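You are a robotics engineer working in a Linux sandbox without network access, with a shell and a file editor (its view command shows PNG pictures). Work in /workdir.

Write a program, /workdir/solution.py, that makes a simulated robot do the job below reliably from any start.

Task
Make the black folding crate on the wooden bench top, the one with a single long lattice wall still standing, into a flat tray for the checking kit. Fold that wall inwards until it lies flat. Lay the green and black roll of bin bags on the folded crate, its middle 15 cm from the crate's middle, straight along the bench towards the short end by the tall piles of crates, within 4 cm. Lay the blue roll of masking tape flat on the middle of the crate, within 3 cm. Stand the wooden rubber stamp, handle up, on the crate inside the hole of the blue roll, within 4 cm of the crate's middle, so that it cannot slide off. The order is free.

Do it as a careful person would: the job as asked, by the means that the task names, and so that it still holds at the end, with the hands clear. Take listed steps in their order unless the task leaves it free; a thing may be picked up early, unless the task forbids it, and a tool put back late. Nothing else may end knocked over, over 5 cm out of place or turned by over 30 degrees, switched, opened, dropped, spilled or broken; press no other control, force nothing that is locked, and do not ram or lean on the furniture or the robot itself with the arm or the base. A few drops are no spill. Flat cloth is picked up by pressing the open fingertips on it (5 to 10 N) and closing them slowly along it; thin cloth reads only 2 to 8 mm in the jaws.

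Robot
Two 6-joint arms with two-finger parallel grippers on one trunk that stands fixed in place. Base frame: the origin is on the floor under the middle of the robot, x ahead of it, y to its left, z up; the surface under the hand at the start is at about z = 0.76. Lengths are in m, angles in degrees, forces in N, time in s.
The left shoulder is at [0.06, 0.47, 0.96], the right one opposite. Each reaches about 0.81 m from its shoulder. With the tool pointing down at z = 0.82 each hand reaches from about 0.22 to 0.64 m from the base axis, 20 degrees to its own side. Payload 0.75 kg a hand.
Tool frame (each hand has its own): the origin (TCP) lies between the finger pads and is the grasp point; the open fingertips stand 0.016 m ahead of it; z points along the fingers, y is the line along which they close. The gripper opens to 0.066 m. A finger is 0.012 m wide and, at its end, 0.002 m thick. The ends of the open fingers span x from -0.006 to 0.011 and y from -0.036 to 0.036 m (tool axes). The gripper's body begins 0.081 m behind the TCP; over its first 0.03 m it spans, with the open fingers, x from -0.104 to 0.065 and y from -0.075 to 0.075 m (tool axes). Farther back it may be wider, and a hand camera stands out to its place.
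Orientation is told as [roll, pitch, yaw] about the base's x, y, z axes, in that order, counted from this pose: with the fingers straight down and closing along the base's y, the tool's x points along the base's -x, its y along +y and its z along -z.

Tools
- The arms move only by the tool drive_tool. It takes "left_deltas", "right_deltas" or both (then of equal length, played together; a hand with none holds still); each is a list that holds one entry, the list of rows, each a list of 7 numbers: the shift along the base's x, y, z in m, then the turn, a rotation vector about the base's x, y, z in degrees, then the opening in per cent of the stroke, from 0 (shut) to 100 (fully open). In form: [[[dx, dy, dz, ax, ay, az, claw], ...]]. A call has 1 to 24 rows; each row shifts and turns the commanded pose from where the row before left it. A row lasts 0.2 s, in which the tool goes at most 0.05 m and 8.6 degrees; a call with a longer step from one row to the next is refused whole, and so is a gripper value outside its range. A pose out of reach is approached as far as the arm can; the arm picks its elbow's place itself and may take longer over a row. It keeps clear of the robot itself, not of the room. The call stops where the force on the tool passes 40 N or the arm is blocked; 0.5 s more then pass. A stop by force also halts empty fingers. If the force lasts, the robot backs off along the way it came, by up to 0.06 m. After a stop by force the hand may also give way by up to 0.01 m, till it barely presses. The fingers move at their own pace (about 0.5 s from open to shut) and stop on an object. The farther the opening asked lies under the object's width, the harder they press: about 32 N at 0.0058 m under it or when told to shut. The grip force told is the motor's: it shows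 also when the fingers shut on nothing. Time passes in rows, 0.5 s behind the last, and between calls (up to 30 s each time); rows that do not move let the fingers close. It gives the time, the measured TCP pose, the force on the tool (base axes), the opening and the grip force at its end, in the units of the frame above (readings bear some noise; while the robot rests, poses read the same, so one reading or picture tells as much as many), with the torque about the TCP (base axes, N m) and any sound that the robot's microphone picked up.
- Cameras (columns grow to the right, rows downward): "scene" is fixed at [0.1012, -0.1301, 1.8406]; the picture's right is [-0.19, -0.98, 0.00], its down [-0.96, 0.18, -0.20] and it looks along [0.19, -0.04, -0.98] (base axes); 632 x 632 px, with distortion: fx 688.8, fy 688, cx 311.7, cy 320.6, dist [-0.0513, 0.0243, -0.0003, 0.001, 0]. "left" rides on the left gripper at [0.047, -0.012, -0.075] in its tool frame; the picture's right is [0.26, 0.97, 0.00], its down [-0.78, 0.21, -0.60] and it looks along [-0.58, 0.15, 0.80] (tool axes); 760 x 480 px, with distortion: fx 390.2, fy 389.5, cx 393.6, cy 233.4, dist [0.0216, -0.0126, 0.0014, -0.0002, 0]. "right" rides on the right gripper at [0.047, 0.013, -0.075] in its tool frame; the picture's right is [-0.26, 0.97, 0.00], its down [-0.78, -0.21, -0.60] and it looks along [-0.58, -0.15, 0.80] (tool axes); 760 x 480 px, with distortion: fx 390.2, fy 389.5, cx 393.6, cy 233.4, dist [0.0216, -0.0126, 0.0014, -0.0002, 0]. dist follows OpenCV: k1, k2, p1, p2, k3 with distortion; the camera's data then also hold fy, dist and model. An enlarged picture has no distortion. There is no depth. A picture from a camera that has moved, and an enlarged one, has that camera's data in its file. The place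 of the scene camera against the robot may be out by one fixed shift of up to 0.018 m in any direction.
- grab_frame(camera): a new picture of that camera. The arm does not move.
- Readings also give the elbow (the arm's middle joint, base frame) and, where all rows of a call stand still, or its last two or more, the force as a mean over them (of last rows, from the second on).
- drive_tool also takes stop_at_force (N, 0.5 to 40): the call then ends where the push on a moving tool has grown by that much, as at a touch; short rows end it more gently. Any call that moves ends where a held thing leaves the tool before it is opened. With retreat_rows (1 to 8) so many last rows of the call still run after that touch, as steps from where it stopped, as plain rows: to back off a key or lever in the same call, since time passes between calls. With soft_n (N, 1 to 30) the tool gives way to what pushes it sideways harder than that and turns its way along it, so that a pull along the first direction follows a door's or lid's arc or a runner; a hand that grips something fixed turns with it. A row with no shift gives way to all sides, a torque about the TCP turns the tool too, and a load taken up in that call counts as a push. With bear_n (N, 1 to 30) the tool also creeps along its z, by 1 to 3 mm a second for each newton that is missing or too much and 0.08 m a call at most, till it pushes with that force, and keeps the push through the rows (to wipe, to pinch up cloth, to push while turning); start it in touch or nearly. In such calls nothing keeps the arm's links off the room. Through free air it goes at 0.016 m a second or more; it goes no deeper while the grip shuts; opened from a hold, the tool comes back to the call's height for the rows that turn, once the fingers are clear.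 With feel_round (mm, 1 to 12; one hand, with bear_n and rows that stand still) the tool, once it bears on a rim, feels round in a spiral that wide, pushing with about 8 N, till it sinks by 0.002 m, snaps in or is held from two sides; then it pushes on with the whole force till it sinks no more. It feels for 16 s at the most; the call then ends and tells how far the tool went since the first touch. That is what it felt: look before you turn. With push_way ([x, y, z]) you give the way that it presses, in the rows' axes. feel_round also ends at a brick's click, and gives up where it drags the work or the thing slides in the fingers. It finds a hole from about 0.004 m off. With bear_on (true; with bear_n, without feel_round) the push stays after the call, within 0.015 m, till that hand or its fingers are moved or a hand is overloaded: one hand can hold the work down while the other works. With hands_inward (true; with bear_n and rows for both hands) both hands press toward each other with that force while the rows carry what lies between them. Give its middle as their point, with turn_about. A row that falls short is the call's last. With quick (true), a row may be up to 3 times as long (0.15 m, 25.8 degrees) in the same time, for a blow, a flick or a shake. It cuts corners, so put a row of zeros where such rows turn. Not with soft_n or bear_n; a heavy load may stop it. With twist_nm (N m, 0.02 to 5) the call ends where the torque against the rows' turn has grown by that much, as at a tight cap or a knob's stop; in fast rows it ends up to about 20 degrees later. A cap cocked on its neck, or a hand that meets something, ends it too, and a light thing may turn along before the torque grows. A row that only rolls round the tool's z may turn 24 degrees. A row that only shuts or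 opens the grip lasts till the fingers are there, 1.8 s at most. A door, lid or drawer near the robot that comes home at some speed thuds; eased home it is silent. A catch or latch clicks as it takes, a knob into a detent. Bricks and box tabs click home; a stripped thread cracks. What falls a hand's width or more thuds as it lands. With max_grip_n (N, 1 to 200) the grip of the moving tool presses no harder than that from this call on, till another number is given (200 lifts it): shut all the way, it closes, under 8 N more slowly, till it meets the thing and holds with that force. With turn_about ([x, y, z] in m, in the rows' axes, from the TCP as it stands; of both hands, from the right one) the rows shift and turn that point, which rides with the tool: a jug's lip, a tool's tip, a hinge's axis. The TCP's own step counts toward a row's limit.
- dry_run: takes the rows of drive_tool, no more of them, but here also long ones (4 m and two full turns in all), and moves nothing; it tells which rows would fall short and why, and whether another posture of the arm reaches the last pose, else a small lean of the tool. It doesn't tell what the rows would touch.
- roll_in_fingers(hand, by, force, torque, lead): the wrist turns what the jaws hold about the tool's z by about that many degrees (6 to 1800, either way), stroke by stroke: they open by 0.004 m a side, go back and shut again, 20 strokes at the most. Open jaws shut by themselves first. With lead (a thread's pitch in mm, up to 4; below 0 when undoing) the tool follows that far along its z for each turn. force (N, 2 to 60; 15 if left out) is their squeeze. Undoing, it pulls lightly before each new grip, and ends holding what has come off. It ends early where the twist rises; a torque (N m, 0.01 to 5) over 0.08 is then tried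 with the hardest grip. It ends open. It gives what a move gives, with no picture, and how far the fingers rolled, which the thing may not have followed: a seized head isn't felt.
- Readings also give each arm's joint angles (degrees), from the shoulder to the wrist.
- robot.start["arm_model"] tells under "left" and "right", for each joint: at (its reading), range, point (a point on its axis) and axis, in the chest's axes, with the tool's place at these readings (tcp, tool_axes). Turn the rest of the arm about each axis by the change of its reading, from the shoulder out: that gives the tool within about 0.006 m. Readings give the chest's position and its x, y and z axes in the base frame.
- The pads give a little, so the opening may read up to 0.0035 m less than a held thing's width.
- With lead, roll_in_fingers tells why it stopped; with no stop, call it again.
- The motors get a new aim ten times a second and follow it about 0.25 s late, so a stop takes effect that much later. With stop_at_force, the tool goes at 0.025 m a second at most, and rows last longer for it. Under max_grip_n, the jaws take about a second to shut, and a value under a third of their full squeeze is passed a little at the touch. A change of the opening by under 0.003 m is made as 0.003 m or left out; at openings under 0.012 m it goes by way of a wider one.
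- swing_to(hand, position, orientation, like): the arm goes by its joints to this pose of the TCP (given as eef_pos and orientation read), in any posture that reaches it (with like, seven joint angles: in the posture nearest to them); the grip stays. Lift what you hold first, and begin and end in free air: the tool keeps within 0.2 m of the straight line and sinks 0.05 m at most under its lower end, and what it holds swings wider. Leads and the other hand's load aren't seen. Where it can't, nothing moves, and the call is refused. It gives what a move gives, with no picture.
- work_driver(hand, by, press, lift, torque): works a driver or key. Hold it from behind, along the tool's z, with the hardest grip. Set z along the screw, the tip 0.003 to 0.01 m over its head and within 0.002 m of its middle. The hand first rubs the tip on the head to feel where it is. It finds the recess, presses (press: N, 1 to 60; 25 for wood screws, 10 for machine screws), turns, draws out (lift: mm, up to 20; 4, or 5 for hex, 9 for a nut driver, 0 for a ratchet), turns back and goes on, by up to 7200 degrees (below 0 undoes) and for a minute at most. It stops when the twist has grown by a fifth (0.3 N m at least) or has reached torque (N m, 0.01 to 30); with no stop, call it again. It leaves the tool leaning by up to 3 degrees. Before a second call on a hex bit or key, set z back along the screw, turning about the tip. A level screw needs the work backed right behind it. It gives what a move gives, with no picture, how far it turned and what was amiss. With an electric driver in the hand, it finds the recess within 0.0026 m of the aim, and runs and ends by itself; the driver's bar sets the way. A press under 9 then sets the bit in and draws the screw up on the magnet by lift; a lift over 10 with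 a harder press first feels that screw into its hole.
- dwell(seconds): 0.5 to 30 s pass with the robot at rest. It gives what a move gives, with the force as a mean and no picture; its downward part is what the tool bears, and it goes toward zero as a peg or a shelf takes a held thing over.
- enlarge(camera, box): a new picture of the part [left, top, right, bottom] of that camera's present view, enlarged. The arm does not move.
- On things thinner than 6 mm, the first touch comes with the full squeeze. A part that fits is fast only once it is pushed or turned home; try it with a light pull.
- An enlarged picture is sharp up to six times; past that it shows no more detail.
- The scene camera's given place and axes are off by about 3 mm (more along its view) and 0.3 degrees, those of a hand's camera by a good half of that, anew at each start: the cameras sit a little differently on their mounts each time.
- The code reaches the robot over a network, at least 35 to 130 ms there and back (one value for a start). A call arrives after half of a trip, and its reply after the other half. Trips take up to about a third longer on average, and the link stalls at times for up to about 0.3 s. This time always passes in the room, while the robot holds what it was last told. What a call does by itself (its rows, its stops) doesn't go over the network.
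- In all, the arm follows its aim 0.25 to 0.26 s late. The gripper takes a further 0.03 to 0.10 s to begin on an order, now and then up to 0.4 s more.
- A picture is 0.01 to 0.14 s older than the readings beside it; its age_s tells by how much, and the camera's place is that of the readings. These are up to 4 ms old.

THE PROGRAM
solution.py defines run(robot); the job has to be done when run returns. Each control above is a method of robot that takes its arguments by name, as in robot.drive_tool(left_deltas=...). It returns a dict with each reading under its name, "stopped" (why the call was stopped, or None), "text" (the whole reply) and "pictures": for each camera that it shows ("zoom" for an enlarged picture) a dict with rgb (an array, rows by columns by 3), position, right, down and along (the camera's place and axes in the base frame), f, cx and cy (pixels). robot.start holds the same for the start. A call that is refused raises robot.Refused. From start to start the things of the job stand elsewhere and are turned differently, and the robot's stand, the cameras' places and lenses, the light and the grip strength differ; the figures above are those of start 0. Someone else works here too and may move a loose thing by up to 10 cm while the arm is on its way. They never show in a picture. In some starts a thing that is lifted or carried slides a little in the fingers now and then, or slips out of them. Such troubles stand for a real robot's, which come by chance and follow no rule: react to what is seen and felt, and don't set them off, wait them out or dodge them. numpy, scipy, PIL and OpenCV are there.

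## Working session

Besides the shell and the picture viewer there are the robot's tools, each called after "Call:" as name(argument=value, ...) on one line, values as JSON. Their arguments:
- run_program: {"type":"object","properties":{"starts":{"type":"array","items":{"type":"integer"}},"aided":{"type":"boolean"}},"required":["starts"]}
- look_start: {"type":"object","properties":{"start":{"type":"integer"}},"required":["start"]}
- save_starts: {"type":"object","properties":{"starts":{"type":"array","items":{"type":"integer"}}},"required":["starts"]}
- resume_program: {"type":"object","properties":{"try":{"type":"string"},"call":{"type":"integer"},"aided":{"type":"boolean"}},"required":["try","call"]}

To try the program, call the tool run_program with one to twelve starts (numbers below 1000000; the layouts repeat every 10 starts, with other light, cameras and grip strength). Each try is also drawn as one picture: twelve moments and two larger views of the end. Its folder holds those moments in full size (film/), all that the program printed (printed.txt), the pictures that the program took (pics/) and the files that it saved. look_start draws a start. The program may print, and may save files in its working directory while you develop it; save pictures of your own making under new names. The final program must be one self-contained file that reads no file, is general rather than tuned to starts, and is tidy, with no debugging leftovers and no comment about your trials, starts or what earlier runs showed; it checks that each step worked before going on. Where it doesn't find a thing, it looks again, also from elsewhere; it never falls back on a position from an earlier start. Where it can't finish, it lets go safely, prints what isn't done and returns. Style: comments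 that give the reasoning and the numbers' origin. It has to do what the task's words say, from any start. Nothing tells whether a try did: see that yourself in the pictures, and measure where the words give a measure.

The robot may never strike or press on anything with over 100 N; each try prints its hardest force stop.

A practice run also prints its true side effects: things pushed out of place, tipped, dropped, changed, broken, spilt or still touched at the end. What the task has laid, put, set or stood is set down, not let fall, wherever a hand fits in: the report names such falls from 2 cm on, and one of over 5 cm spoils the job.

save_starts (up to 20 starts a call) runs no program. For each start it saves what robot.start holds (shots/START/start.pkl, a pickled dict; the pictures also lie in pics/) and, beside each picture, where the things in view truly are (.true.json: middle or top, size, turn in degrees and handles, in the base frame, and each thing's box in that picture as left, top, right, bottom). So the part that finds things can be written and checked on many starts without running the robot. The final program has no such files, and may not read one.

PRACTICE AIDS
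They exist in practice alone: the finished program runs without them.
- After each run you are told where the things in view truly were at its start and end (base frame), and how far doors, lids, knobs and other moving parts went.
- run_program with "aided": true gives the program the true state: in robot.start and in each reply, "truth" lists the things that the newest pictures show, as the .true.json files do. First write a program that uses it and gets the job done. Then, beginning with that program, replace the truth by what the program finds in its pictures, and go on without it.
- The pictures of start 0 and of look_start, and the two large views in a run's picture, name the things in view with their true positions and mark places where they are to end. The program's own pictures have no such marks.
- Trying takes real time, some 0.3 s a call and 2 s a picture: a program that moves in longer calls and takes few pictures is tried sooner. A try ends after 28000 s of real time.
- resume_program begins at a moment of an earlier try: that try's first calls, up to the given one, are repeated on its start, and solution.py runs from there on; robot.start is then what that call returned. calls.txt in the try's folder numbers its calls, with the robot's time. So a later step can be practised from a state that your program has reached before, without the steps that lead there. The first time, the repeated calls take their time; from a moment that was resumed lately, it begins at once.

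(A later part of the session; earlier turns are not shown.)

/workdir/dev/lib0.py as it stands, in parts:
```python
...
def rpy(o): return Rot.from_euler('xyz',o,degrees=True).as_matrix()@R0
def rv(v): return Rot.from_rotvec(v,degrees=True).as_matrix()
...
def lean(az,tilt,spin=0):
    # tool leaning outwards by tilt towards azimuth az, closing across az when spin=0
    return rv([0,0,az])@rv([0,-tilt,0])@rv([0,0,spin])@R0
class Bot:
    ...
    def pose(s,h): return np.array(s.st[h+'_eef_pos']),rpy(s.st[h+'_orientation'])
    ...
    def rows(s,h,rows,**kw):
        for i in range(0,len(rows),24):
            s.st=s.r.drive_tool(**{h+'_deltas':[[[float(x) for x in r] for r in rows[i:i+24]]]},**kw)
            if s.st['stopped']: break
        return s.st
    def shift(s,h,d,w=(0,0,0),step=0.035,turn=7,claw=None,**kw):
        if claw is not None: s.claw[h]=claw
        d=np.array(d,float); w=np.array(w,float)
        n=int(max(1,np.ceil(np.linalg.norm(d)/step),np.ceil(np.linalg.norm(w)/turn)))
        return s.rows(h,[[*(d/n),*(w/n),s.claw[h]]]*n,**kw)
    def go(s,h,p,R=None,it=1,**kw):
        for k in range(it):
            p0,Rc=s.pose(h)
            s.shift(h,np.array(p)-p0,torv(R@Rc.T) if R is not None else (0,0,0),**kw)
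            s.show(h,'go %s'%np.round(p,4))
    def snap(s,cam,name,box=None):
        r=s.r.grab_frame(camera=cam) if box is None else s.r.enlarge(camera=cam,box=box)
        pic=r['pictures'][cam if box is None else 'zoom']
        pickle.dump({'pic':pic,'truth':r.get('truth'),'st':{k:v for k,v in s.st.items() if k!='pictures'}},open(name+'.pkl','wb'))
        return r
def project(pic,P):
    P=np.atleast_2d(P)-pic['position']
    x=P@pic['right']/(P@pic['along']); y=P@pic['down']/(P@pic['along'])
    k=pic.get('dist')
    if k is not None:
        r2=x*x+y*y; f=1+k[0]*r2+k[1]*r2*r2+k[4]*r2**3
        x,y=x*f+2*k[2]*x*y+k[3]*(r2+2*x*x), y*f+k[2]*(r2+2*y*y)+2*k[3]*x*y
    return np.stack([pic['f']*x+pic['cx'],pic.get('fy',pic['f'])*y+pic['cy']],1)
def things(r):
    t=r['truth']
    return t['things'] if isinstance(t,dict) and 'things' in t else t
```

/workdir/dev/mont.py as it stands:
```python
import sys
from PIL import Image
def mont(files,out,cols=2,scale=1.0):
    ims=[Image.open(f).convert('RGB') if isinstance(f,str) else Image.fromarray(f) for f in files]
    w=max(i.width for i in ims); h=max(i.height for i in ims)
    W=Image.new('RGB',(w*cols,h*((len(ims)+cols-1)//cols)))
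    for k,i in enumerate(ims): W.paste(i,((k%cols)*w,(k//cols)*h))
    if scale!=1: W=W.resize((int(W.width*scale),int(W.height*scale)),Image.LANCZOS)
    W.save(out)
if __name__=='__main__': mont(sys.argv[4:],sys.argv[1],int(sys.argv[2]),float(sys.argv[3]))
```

View /workdir/pics/a.png

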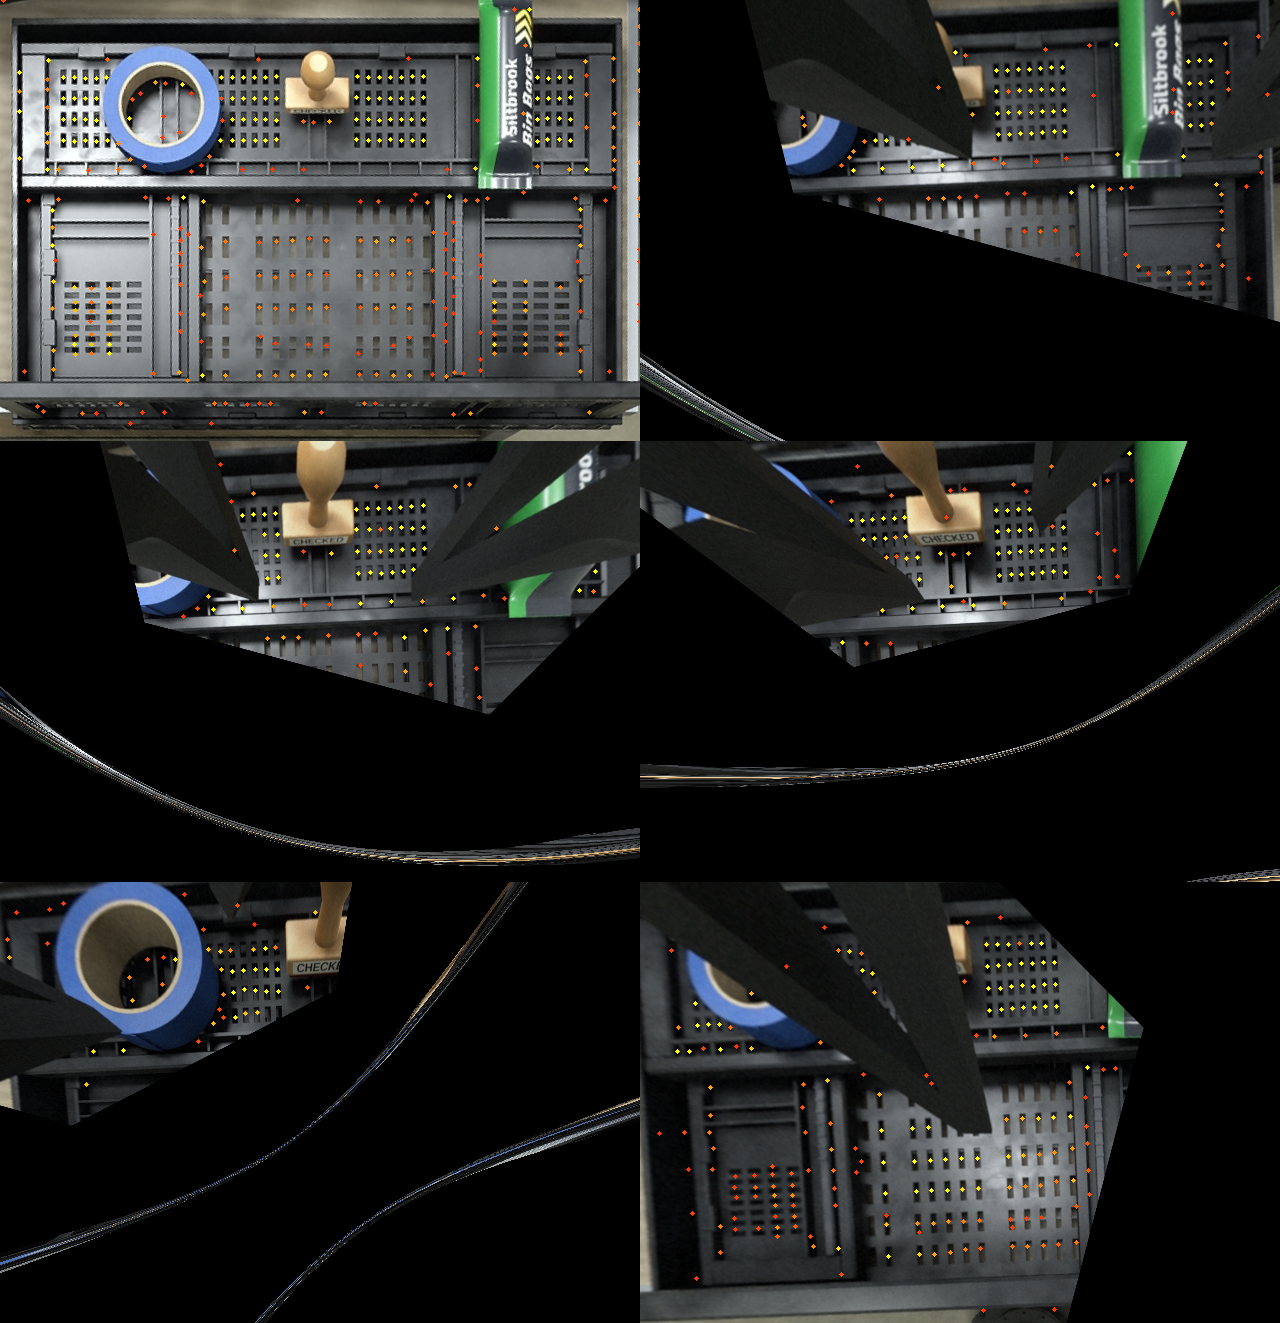

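```bash
cd /workdir; rm dev/runs dev/pics; python3 dev/fit2.py
```

```text
002_start0/z_crate [-0.1, 0.5, 0.1] score 77.9 n 85 [-0.2 -2.9 -8.2] [ 0.  -0.4 -0. ] [78, 78, 78, 78, 78, 78, 78, 78, 78, 78, 78, 49] 0.2s
002_start0/a [0.1, -0.3, 0.0] score 39.2 n 44 [ 1.  -0.   0.5] [ 0.8  0.9 -2.2] [39, 39, 39, 39, 39, 39, 39, 39, 39, 39, 39, 39] 0.4s
002_start0/b [0.1, 0.0, -0.1] score 32.1 n 37 [ 0.   1.4 -0.7] [ 0.3  0.4 -2.6] [32, 32, 32, 32, 32, 32, 32, 32, 32, 32, 32, 32] 0.4s
002_start0/c [0.1, -15.3, 30.5] score 30.2 n 39 [-1.2  0.5 -0.3] [ 0.8  0.4 -2.7] [30, 30, 30, 30, 30, 30, 30, 30, 30, 30, 30, 23] 0.4s
002_start0/d [-0.1, -30.2, 45.3] score 15.0 n 22 [-0.1  1.5 -0.5] [ 0.5  1.1 -2.9] [15, 15, 15, 15, 15, 15, 15, 15, 15, 15, 15, 13] 0.3s
002_start0/e [0.0, -10.2, 0.1] score 27.3 n 32 [ 0.3 -2.2 -1.5] [ 1.8  0.2 -2.3] [27, 27, 27, 27, 27, 27, 27, 27, 27, 27, 27, 27] 0.4s
002_start0/f [-0.3, 0.1, 90.2] score 29.5 n 37 [-3.3  2.4  2.5] [ 0.3  1.3 -2.7] [30, 29, 29, 29, 29, 29, 29, 29, 29, 29, 26, 22] 0.8s
004_start0/a [-0.1, -0.4, 90.3] score 17.0 n 19 [-2.5  0.8  2. ] [ 0.4  1.3 -2.6] [17, 17, 17, 16, 15, 15, 14, 14, 14, 13, 13, 13] 0.8s
004_start0/b [-0.1, 0.1, 89.9] score 18.2 n 23 [ -6.  -11.4   2.9] [ 0.2  1.1 -2.9] [18, 18, 18, 18, 18, 18, 18, 18, 18, 16, 15, 15] 0.5s
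```

View /workdir/pics/a.png

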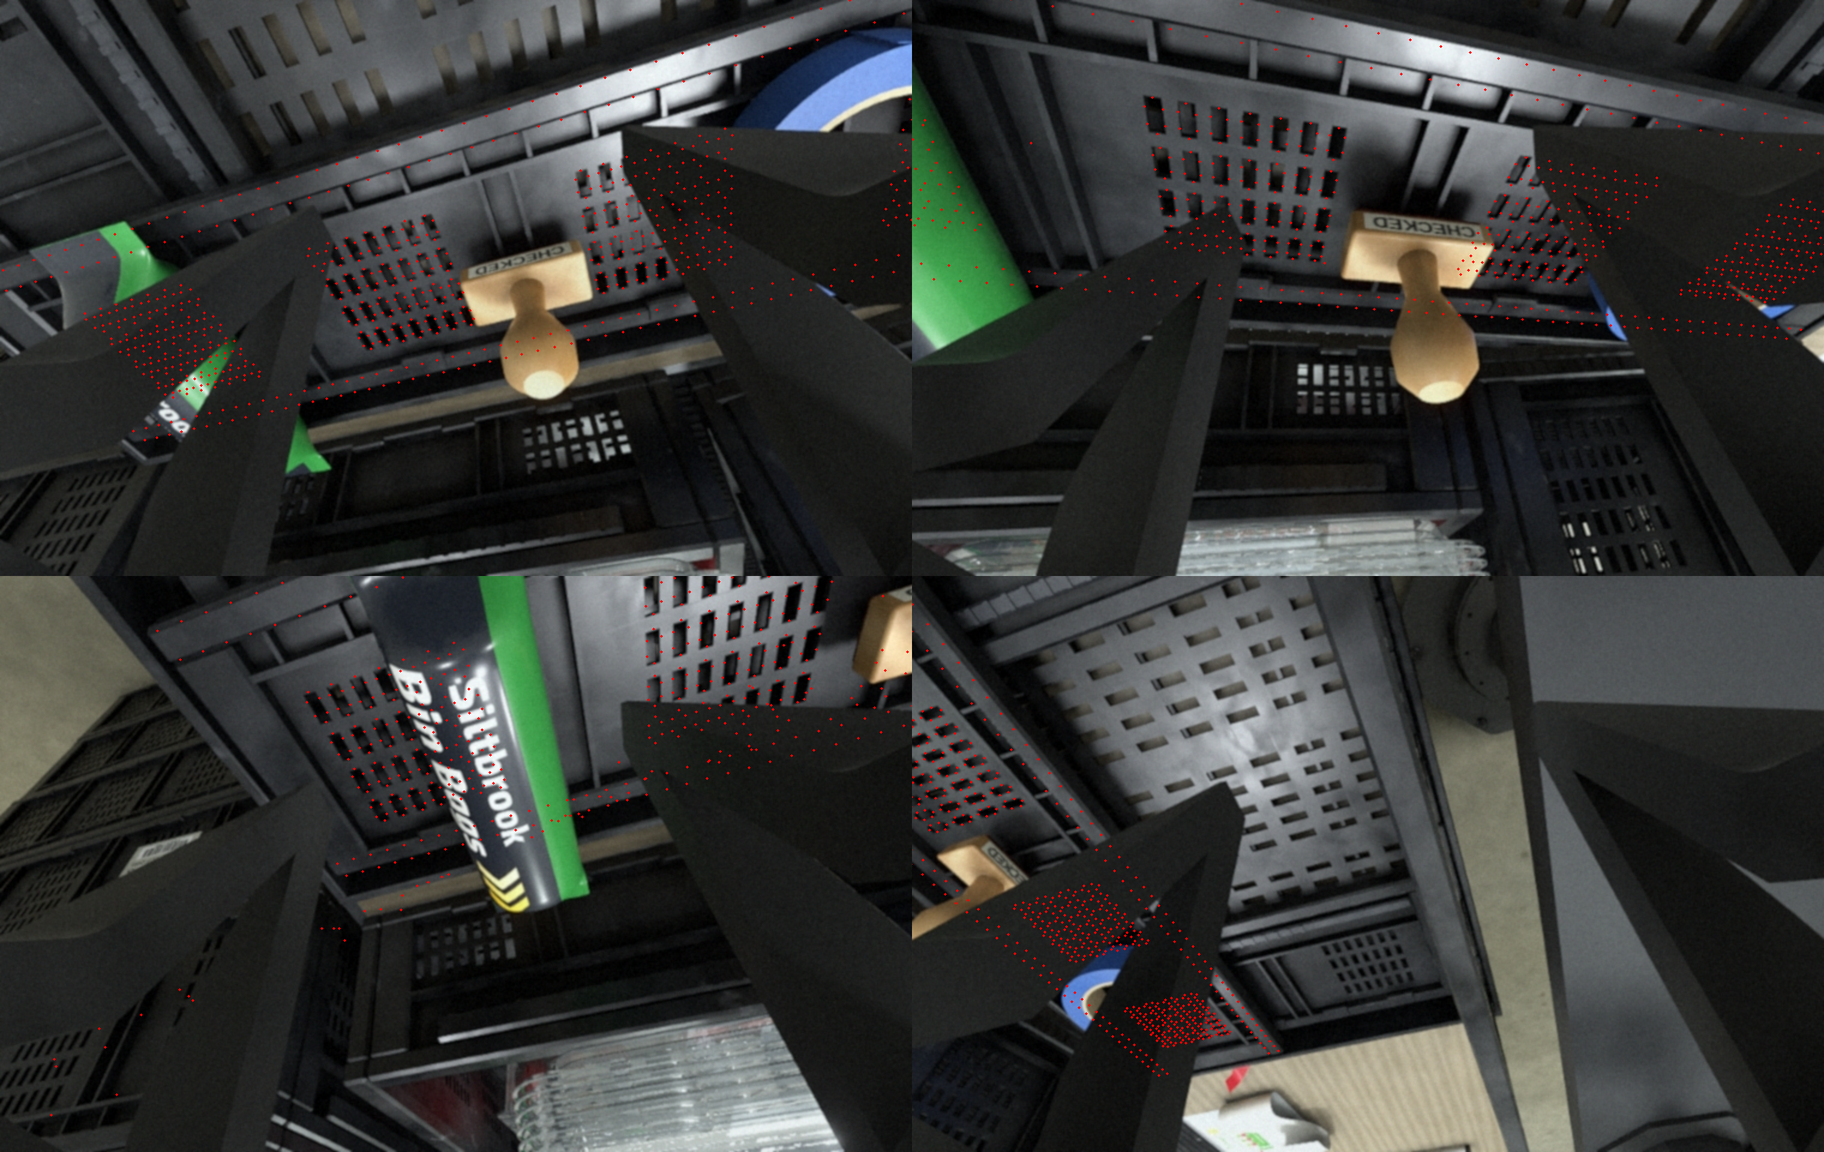

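```bash
cd /workdir
cat > dev/e4.py <<'EOF'
def state(b,tag=''):
    r=b.r.grab_frame(camera='scene'); T=things(r)
    st=b.st;h='right'
    o=[]
    for t in T:
        if t['name']=='side flap' and t['axis'][1]<0: o.append('flap %.1f'%t['now'])
        if t['name'] in('folding crate','masking tape','rubber stamp','roll of bin bags'): o.append('%s %s %d/%d'%(t['name'].split()[-1],t['centre'],t['yaw'],t['tilt']))
    open('log.txt','a').write(' '.join(map(str,[tag,st['time_s'],'; '.join(o),'|',st[h+'_eef_pos'],st[h+'_orientation'],'F',st[h+'_wrist_force'],st[h+'_gripper_width'],st[h+'_gripper_force'],st['stopped'] or '', [l for l in b.st['text'].split('\n') if 'hear' in l] or '']))+'\n')
    return {t['name']:t for t in T}
Bot.show=lambda *a: None
def run(robot):
    b=Bot(robot); h='right'
    T={t['name']:t for t in things(robot.start)}
    c=np.array(T['folding crate']['centre']); c[2]=0
    def zooms(tag):
        sc=robot.start['pictures']['scene']
        for i,(dx,dy,w) in enumerate([(0,0,0.36),(0.05,0.15,0.2),(0.05,-0.15,0.2)]):
            u,v=project(sc,c+[dx,dy,0.8])[0]; w=w*sc['f']/(sc['position'][2]-0.8)
            b.snap('scene',f'{tag}{i}',[int(max(0,u-w)),int(max(0,v-w)),int(min(632,u+w)),int(min(632,v+w))])
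    b.go('left',[0.33,0.42,1.08],rpy([0,0,0]))
    b.go(h,[0.22,-0.60,1.10],lean(0,0)); zooms('up')
    y=-0.05
    b.go(h,c+[-0.05,y,1.0],lean(0,0),it=1);b.snap(h,'cal0')
    b.go(h,c+[-0.185,y,1.0],lean(90,0),it=2);b.snap(h,'cal1')
    b.go(h,c+[-0.185,y,0.897],lean(90,0),it=2); b.snap(h,'wall'); state(b,'at wall')
    b.shift(h,[0,0,0],claw=0); state(b,'grip')
    H=c+[-0.177,y,0.786]
    p,_=b.pose(h)
    b.rows(h,[[0,0,0,0,0,0,0]]*8+[[0,0,0,0,1.5,0,0]]*14,bear_n=22,turn_about=list(H-p)); state(b,'bear')
    p,R=b.pose(h); b.shift(h,-0.006*R[:,2]); state(b,'ease')
    p,_=b.pose(h)
    b.rows(h,[[0,0,0,0,2.5,0,0]]*5,turn_about=list(H-p)); state(b,'turn')
    p,R=b.pose(h); n=rv([0,33,0])@[1,0,0]; z=rv([0,33,0])@[0,0,-1]
    b.rows(h,[[*(-n*0.025/8),0,0,0,24+76*(k+1)/8] for k in range(8)]); b.claw[h]=100; state(b,'fork')
    Rf=rv([0,33,0])@lean(90,0)
    def fork(th,d): return H+0.142*np.array([np.cos(np.radians(th)),0,np.sin(np.radians(th))])+(d-0.016)*z-0.033*n
    for th,d in((52,0.025),(35,0.018),(20,0.014),(8,0.011),(0,0.009)):
        b.go(h,fork(th,d),Rf,step=0.008); state(b,'fork %d'%th)
    b.snap(h,'forked')
    b.shift(h,[0.012,0,0.002],step=0.003); state(b,'off')
    b.shift(h,-z*0.06); state(b,'out')
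    b.shift(h,[0,0,0.08])
    b.go(h,[0.25,-0.58,1.08],lean(0,0)); zooms('down')
    def carry(name,grip,R,goal,dz,opening,rel,lift=0.015,hover=0.07):
        T=state(b,'before '+name); z=R[:,2]
        g=grip(T[name])
        b.go(h,g-0.10*z+[0,0,0.03],R,claw=100); b.snap(h,name[-4:]+'_far')
        b.go(h,g-hover*z,R,it=2,claw=opening); b.snap(h,name[-4:]+'_hover')
        T=state(b,'hover'); g2=grip(T[name]) if name in T else g
        if np.linalg.norm(g2-g)>0.003:
            print('MOVED',name,g,g2); g=g2; b.go(h,g-hover*z,R,it=2)
        b.go(h,g,R,it=2,step=0.015); b.snap(h,name[-4:]+'_at'); state(b,'at')
        b.shift(h,[0,0,0],claw=0); state(b,'grip'); b.snap(h,name[-4:]+'_grip')
        p,_=b.pose(h)
        b.go(h,p+[0,0,lift+0.01],R,it=2,step=0.01); state(b,'lift'); b.snap(h,name[-4:]+'_lift')
        d=goal-np.array(T[name]['centre']); d[2]=0
        b.go(h,p+d+[0,0,lift],R,it=2,step=0.015); state(b,'over'); b.snap(h,name[-4:]+'_over')
        b.go(h,p+d+[0,0,dz+0.006],R,it=1,step=0.008); state(b,'near')
        b.shift(h,[0,0,-0.02],step=0.003,stop_at_force=6); state(b,'touch'); b.snap(h,name[-4:]+'_touch')
        b.shift(h,[0,0,0],claw=rel); state(b,'open')
        b.shift(h,-z*0.05,step=0.012); b.shift(h,[0,0,0.05]); state(b,'clear'); b.snap(h,name[-4:]+'_left')
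    carry('rubber stamp',lambda t:np.array(t['centre'])+[0,0,0.019],lean(35,15),c,-0.031,100,85)
    carry('masking tape',lambda t:np.array(t['centre'])+rv([0,0,135])@[0.047,0,0.009],lean(45,33),c,0,65,42)
    carry('roll of bin bags',lambda t:np.array(t['centre'])+[0,0,0.002],lean(0,10),c+[0,-0.15,0],0,100,100)
    b.go(h,[0.25,-0.58,1.08],lean(0,0)); zooms('end'); state(b,'end')
EOF
cat dev/lib0.py dev/e4.py > solution.py
```

```text
(no output)
```

Call:
run_program(starts=[1], aided=true)

```text
start 1: the program ran to its end; ended at 123 s after 148 calls; force stops 0; side effects: stamp tipped; tape doesn't lie flat; picture: runs/005_start1/film.png
truly, at the start (base frame, m): side flap middle [0.239, -0.164, 0.858], turned to 90.0 degrees (shut 0.0, open 90.0); roll of bin bags middle [0.544, -0.345, 0.829], turned 0.0 degrees; folding crate middle [0.424, -0.164, 0.782], turned -90.0 degrees; masking tape middle [0.529, -0.014, 0.814], turned -90.0 degrees; rubber stamp middle [0.544, -0.164, 0.841], turned -90.0 degrees; release bar middle [0.424, -0.022, 0.779], slid to -0.0 (shut 0.0, open 0.007); end flap middle [0.424, 0.039, 0.777], turned to -0.0 degrees (shut 0.0, open 90.0); end flap middle [0.424, -0.367, 0.777], turned to -0.0 degrees (shut 0.0, open 90.0); release bar middle [0.424, -0.306, 0.779], slid to -0.0 (shut 0.0, open 0.007); side flap middle [0.529, -0.164, 0.794], turned to -0.0 degrees (shut 0.0, open 90.0); red tape scrap middle [0.562, 0.172, 0.765], its own corners [[0.589, 0.2, 0.774], [0.526, 0.154, 0.76], [0.535, 0.141, 0.76], [0.596, 0.193, 0.761]], 97% lying open
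truly, at the end (base frame, m): side flap middle [0.317, -0.163, 0.794], turned to -0.0 degrees (shut 0.0, open 90.0); roll of bin bags middle [0.425, -0.312, 0.829], turned -1.0 degrees; folding crate middle [0.422, -0.164, 0.782], turned -90.0 degrees; masking tape middle [0.421, -0.162, 0.831], turned -90.0 degrees; rubber stamp middle [0.395, -0.174, 0.81], turned -88.0 degrees; marker pen middle [0.4, 0.5, 0.769], turned 0.0 degrees; spent backing paper middle [0.575, 0.329, 0.772], its own corners [[0.541, 0.437, 0.76], [0.511, 0.31, 0.801], [0.588, 0.298, 0.805], [0.619, 0.44, 0.761]], 52% lying open; end flap middle [0.421, -0.367, 0.777], turned to -0.0 degrees (shut 0.0, open 90.0); release bar middle [0.421, -0.306, 0.779], slid to -0.0 (shut 0.0, open 0.007)
truly, parts that move: side flap turns from 0 (shut) to 90 (open) degrees: 90 at the start, 90 to 90 on the way, 90 at the end; release bar slides from 0 (shut) to 7 (open) mm: -0 at the start, -0 to -0 on the way, -0 at the end; end flap turns from 0 (shut) to 90 (open) degrees: -0 at the start, -0 to -0 on the way, -0 at the end; end flap turns from 0 (shut) to 90 (open) degrees: -0 at the start, -0 to -0 on the way, -0 at the end; side flap turns from 0 (shut) to 90 (open) degrees: -0 at the start, -0 to -0 on the way, -0 at the end; end flap turns from 0 (shut) to 90 (open) degrees: -0 at the start, -0 to -0 on the way, -0 at the end; side flap turns from 0 (shut) to 90 (open) degrees: 90 at the start, -0 to 90 on the way, -0 at the end; labelled clamshell lid turns from 0 (shut) to 180 (open) degrees: 180.6 at the start, 180.6 to 180.6 on the way, 180.6 at the end
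```

```bash
cd /workdir; cat > dev/short.py <<'EOF'
import sys,re
prev={}
for l in open(sys.argv[1]):
    a,b=l.rstrip().split('|'); m=re.match(r'(.*?) (\d+\.\d) (.*)',a); items=[i.strip() for i in m[3].split(';')]
    ch=[]
    for i in items:
        k=i.split(' ')[0]
        if prev.get(k)!=i: ch.append(i)
        prev[k]=i
    print(m[1],'; '.join(ch).replace(', ',' '),'|',b.replace(', ',' ').replace('0.0','.0')[:130])
EOF
python3 dev/short.py runs/005_start1/log.txt | head -48
```

```text
at wall flap 90.0; bags [0.544 -0.345 0.829] 0/2; crate [0.424 -0.164 0.782] -90/0; tape [0.529 -0.014 0.814] -90/0; stamp [0.544 -0.164 0.841] -90/0 |  [0.2359 -0.2165 0.8926] [0.1 0.3 90.1] F [-8.1 -8.8 -0.4] .066 0.1
grip flap 89.9; bags [0.541 -0.345 0.829] 0/2; crate [0.421 -0.164 0.782] -90/0; tape [0.526 -0.015 0.814] -90/0; stamp [0.541 -0.165 0.841] -90/0 |  [0.2383 -0.2165 0.8929] [-0.2 0.4 90.1] F [-5.2 -10.2 0.3] .0158 24.4
bear flap 63.2; crate [0.422 -0.164 0.782] -90/0; tape [0.527 -0.014 0.814] -90/0; stamp [0.542 -0.164 0.841] -90/0 |  [0.2781 -0.2127 0.8705] [19.5 -1.3 89.1] F [-7.8 -12.0 26.0] .0168 24.1
ease flap 63.0 |  [0.2785 -0.2126 0.8702] [2.0 -1.1 89.1] F [-5.1 -7.0 15.9] .0168 23.2
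turn flap 50.2 |  [0.296 -0.213 0.8604] [32.6 -0.7 88.9] F [-4.1 -4.2 13.6] .0169 24.1
fork flap 45.6 |  [0.2726 -0.2172 0.8544] [34.6 1.5 9.0] F [14.2 9.2 -5.5] .0659 0.9
fork 52 flap 51.1 |  [0.2984 -0.2123 0.9037] [33.8 0.1 9.0] F [.0 0.9 -10.7] .0659 0.3
fork 35 flap 38.0 |  [0.3344 -0.2123 0.8975] [31.5 -1.1 9.0] F [-13.9 -9.5 -0.9] .0659 0.8
fork 20 flap 19.2 |  [0.3548 -0.2153 0.8545] [33.0 -0.1 9.0] F [-13.5 -8.4 0.8] .0659 0.6
fork 8 flap 7.8 |  [0.3619 -0.2148 0.8272] [33.2 0.2 89.9] F [-14.3 -8.1 3.6] .0658 0.8
fork 0 flap 0.7 |  [0.3641 -0.2138 0.8095] [33.2 0.2 9.0] F [-14.3 -8.3 4.0] .0658 0.2
off flap -0.0 |  [0.3775 -0.2113 0.8119] [32.7 -0.3 9.0] F [-16.3 -7.9 2.9] .0658 .0
out  |  [0.4092 -0.2104 0.8617] [32.8 -0.4 90.1] F [-18.7 -8.7 0.9] .0658 .0
before rubber stamp  |  [0.2547 -0.5759 1.0974] [-1.5 -0.1 1.2] F [2.0 -0.6 -9.1] .0658 0.1
hover  |  [0.5264 -0.1727 0.9275] [0.4 -15.1 35.2] F [-2.7 -0.3 2.9] .0658 0.2
at  |  [0.542 -0.1647 0.8583] [-0.1 -14.9 34.9] F [-1.0 -7.1 1.9] .0658 .0
grip stamp [0.542 -0.165 0.841] -90/1 |  [0.5424 -0.1636 0.8584] [.0 -15.2 34.9] F [-9.2 -6.1 2.2] .0275 23.9
lift stamp [0.542 -0.166 0.852] -89/4 |  [0.5414 -0.1645 0.8716] [.0 -13.5 35.1] F [6.9 5.2 -6.8] .0286 23.8
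over stamp [0.426 -0.165 0.861] -90/4 |  [0.425 -0.1627 0.8825] [-0.2 -15.8 34.6] F [9.1 6.6 0.1] .0286 24.4
near stamp [0.425 -0.165 0.823] -89/4 |  [0.4237 -0.1632 0.8441] [0.3 -16.5 34.9] F [1.9 2.6 5.8] .0286 23.8
touch stamp [0.426 -0.165 0.808] -89/3 |  [0.4258 -0.1629 0.8287] [0.4 -17.0 34.8] F [.0 -0.7 1.0] .0284 23.6
open stamp [0.428 -0.166 0.807] -89/0 |  [0.4259 -0.1629 0.8285] [0.4 -17.1 34.8] F [5.5 4.3 0.9] .0564 .0
clear  |  [0.4124 -0.1742 0.9002] [-0.1 -13.9 35.2] F [0.7 0.3 -8.5] .0564 .0
before masking tape  |  [0.4124 -0.1742 0.9002] [-0.1 -13.9 35.2] F [0.7 0.3 -8.5] .0564 .0
hover  |  [0.4673 -.0059 0.883] [.0 -33.5 45.1] F [-4.0 -4.3 3.8] .043 .0
at  |  [0.4945 .02 0.8236] [0.2 -33.3 44.8] F [-16.3 -17.2 2.6] .043 .0
grip tape [0.527 -0.015 0.814] -90/0 |  [0.4945 .0205 0.8237] [0.3 -33.3 44.8] F [-8.5 -9.7 3.6] .0162 23.9
lift tape [0.528 -0.016 0.828] -90/0 |  [0.4951 .0194 0.8377] [-0.2 -31.8 44.9] F [1.0 -0.1 -10.3] .016 23.3
over tape [0.428 -0.162 0.85] -91/3; stamp [0.4 -0.17 0.81] -93/69 |  [0.395 -0.1265 0.8594] [-0.1 -35.8 44.7] F [7.5 6.5 7.2] .016 24.1
near tape [0.424 -0.163 0.841] -94/12; stamp [0.398 -0.17 0.814] -87/80 |  [0.393 -0.1265 0.8449] [-0.2 -35.1 45.4] F [-4.6 -3.3 17.9] .0178 23.8
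touch tape [0.425 -0.161 0.841] -94/12 |  [0.3945 -0.123 0.8442] [-0.2 -36.0 45.5] F [0.9 .0 -1.7] .0179 24.4 stopped in row 4 (right hand): the force on the tool changed 
open tape [0.425 -0.163 0.832] -90/19; stamp [0.398 -0.173 0.81] -90/68 |  [0.3946 -0.1233 0.8442] [-0.3 -36.0 45.6] F [0.7 -0.5 -2.0] .0278 0.7
clear tape [0.421 -0.162 0.831] -90/19; stamp [0.395 -0.174 0.81] -88/66 |  [0.3751 -0.1433 0.9251] [-0.4 -34.3 45.7] F [-0.3 1.5 -1.0] .0278 .0
before roll of bin bags  |  [0.3751 -0.1433 0.9251] [-0.4 -34.3 45.7] F [-0.3 1.5 -1.0] .0278 .0
hover  |  [0.5292 -0.3463 0.8984] [-0.1 -9.9 -0.1] F [3.4 0.9 6.9] .0659 0.1
at  |  [0.5416 -0.345 0.8282] [0.1 -9.7 0.1] F [4.2 2.1 3.9] .0659 .0
grip bags [0.541 -0.347 0.829] -1/2 |  [0.5417 -0.3458 0.8266] [.0 -1.0 0.2] F [8.5 3.8 3.8] .0475 23.5
lift bags [0.541 -0.347 0.852] -1/3 |  [0.5412 -0.3465 0.8502] [-0.1 -9.6 -0.1] F [3.3 0.8 -10.1] .0473 22.6
over bags [0.423 -0.316 0.849] -1/4 |  [0.4246 -0.3153 0.8467] [0.2 -10.9 -0.2] F [11.3 4.7 -3.6] .0473 22.3
near bags [0.424 -0.315 0.843] -1/4 |  [0.4247 -0.3139 0.841] [0.5 -11.0 .0] F [-4.7 -2.7 3.8] .0473 22.5
touch bags [0.425 -0.313 0.836] -1/4 |  [0.4254 -0.3125 0.8346] [0.7 -11.2 -0.1] F [3.7 0.6 -4.5] .0473 22.7 stopped in row 4 (right hand): the force on the tool changed
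open bags [0.425 -0.312 0.829] -1/2 |  [0.4255 -0.313 0.8346] [0.5 -11.3 -0.1] F [-1.5 -1.5 .0] .066 .0
clear  |  [0.415 -0.3124 0.923] [-0.2 -9.6 -0.2] F [1.0 -0.1 -8.9] .066 0.1
end  |  [0.2554 -0.5777 1.0924] [1.9 -1.3 0.1] F [0.7 -0.1 -7.8] .066 0.1
```

```bash
cd /workdir
python3 - <<'EOF'
s=open('/workdir/dev/e4.py').read()
s=s.replace("""        b.go(h,p+d+[0,0,lift],R,it=2,step=0.015); state""","""        if name=='masking tape':
            lift=0.058; b.go(h,p+d*(1-0.11/np.linalg.norm(d))+[0,0,0.015],R,step=0.015); b.go(h,p+d*(1-0.11/np.linalg.norm(d))+[0,0,lift],R,it=2,step=0.015)
        b.go(h,p+d+[0,0,lift],R,it=2,step=0.015); state""")
s=s.replace("b.shift(h,[0,0,-0.02],step=0.003,stop_at_force=6)","b.go(h,p+d+[0,0,dz-0.001],R,it=2,step=0.004)")
s=s.replace("c,-0.031,100,85","c,-0.034,100,85")
s=s.replace("b.go(h,p+[0,0,lift+0.01],R,it=2,step=0.01)","b.go(h,p+[0,0,lift],R,it=3,step=0.01)")
open('/workdir/dev/e4.py','w').write(s)
s=open('/workdir/dev/short.py').read().replace(".replace('0.0','.0')","")
open('/workdir/dev/short.py','w').write(s)
EOF
cat dev/lib0.py dev/e4.py > solution.py
```

```text
(no output)
```

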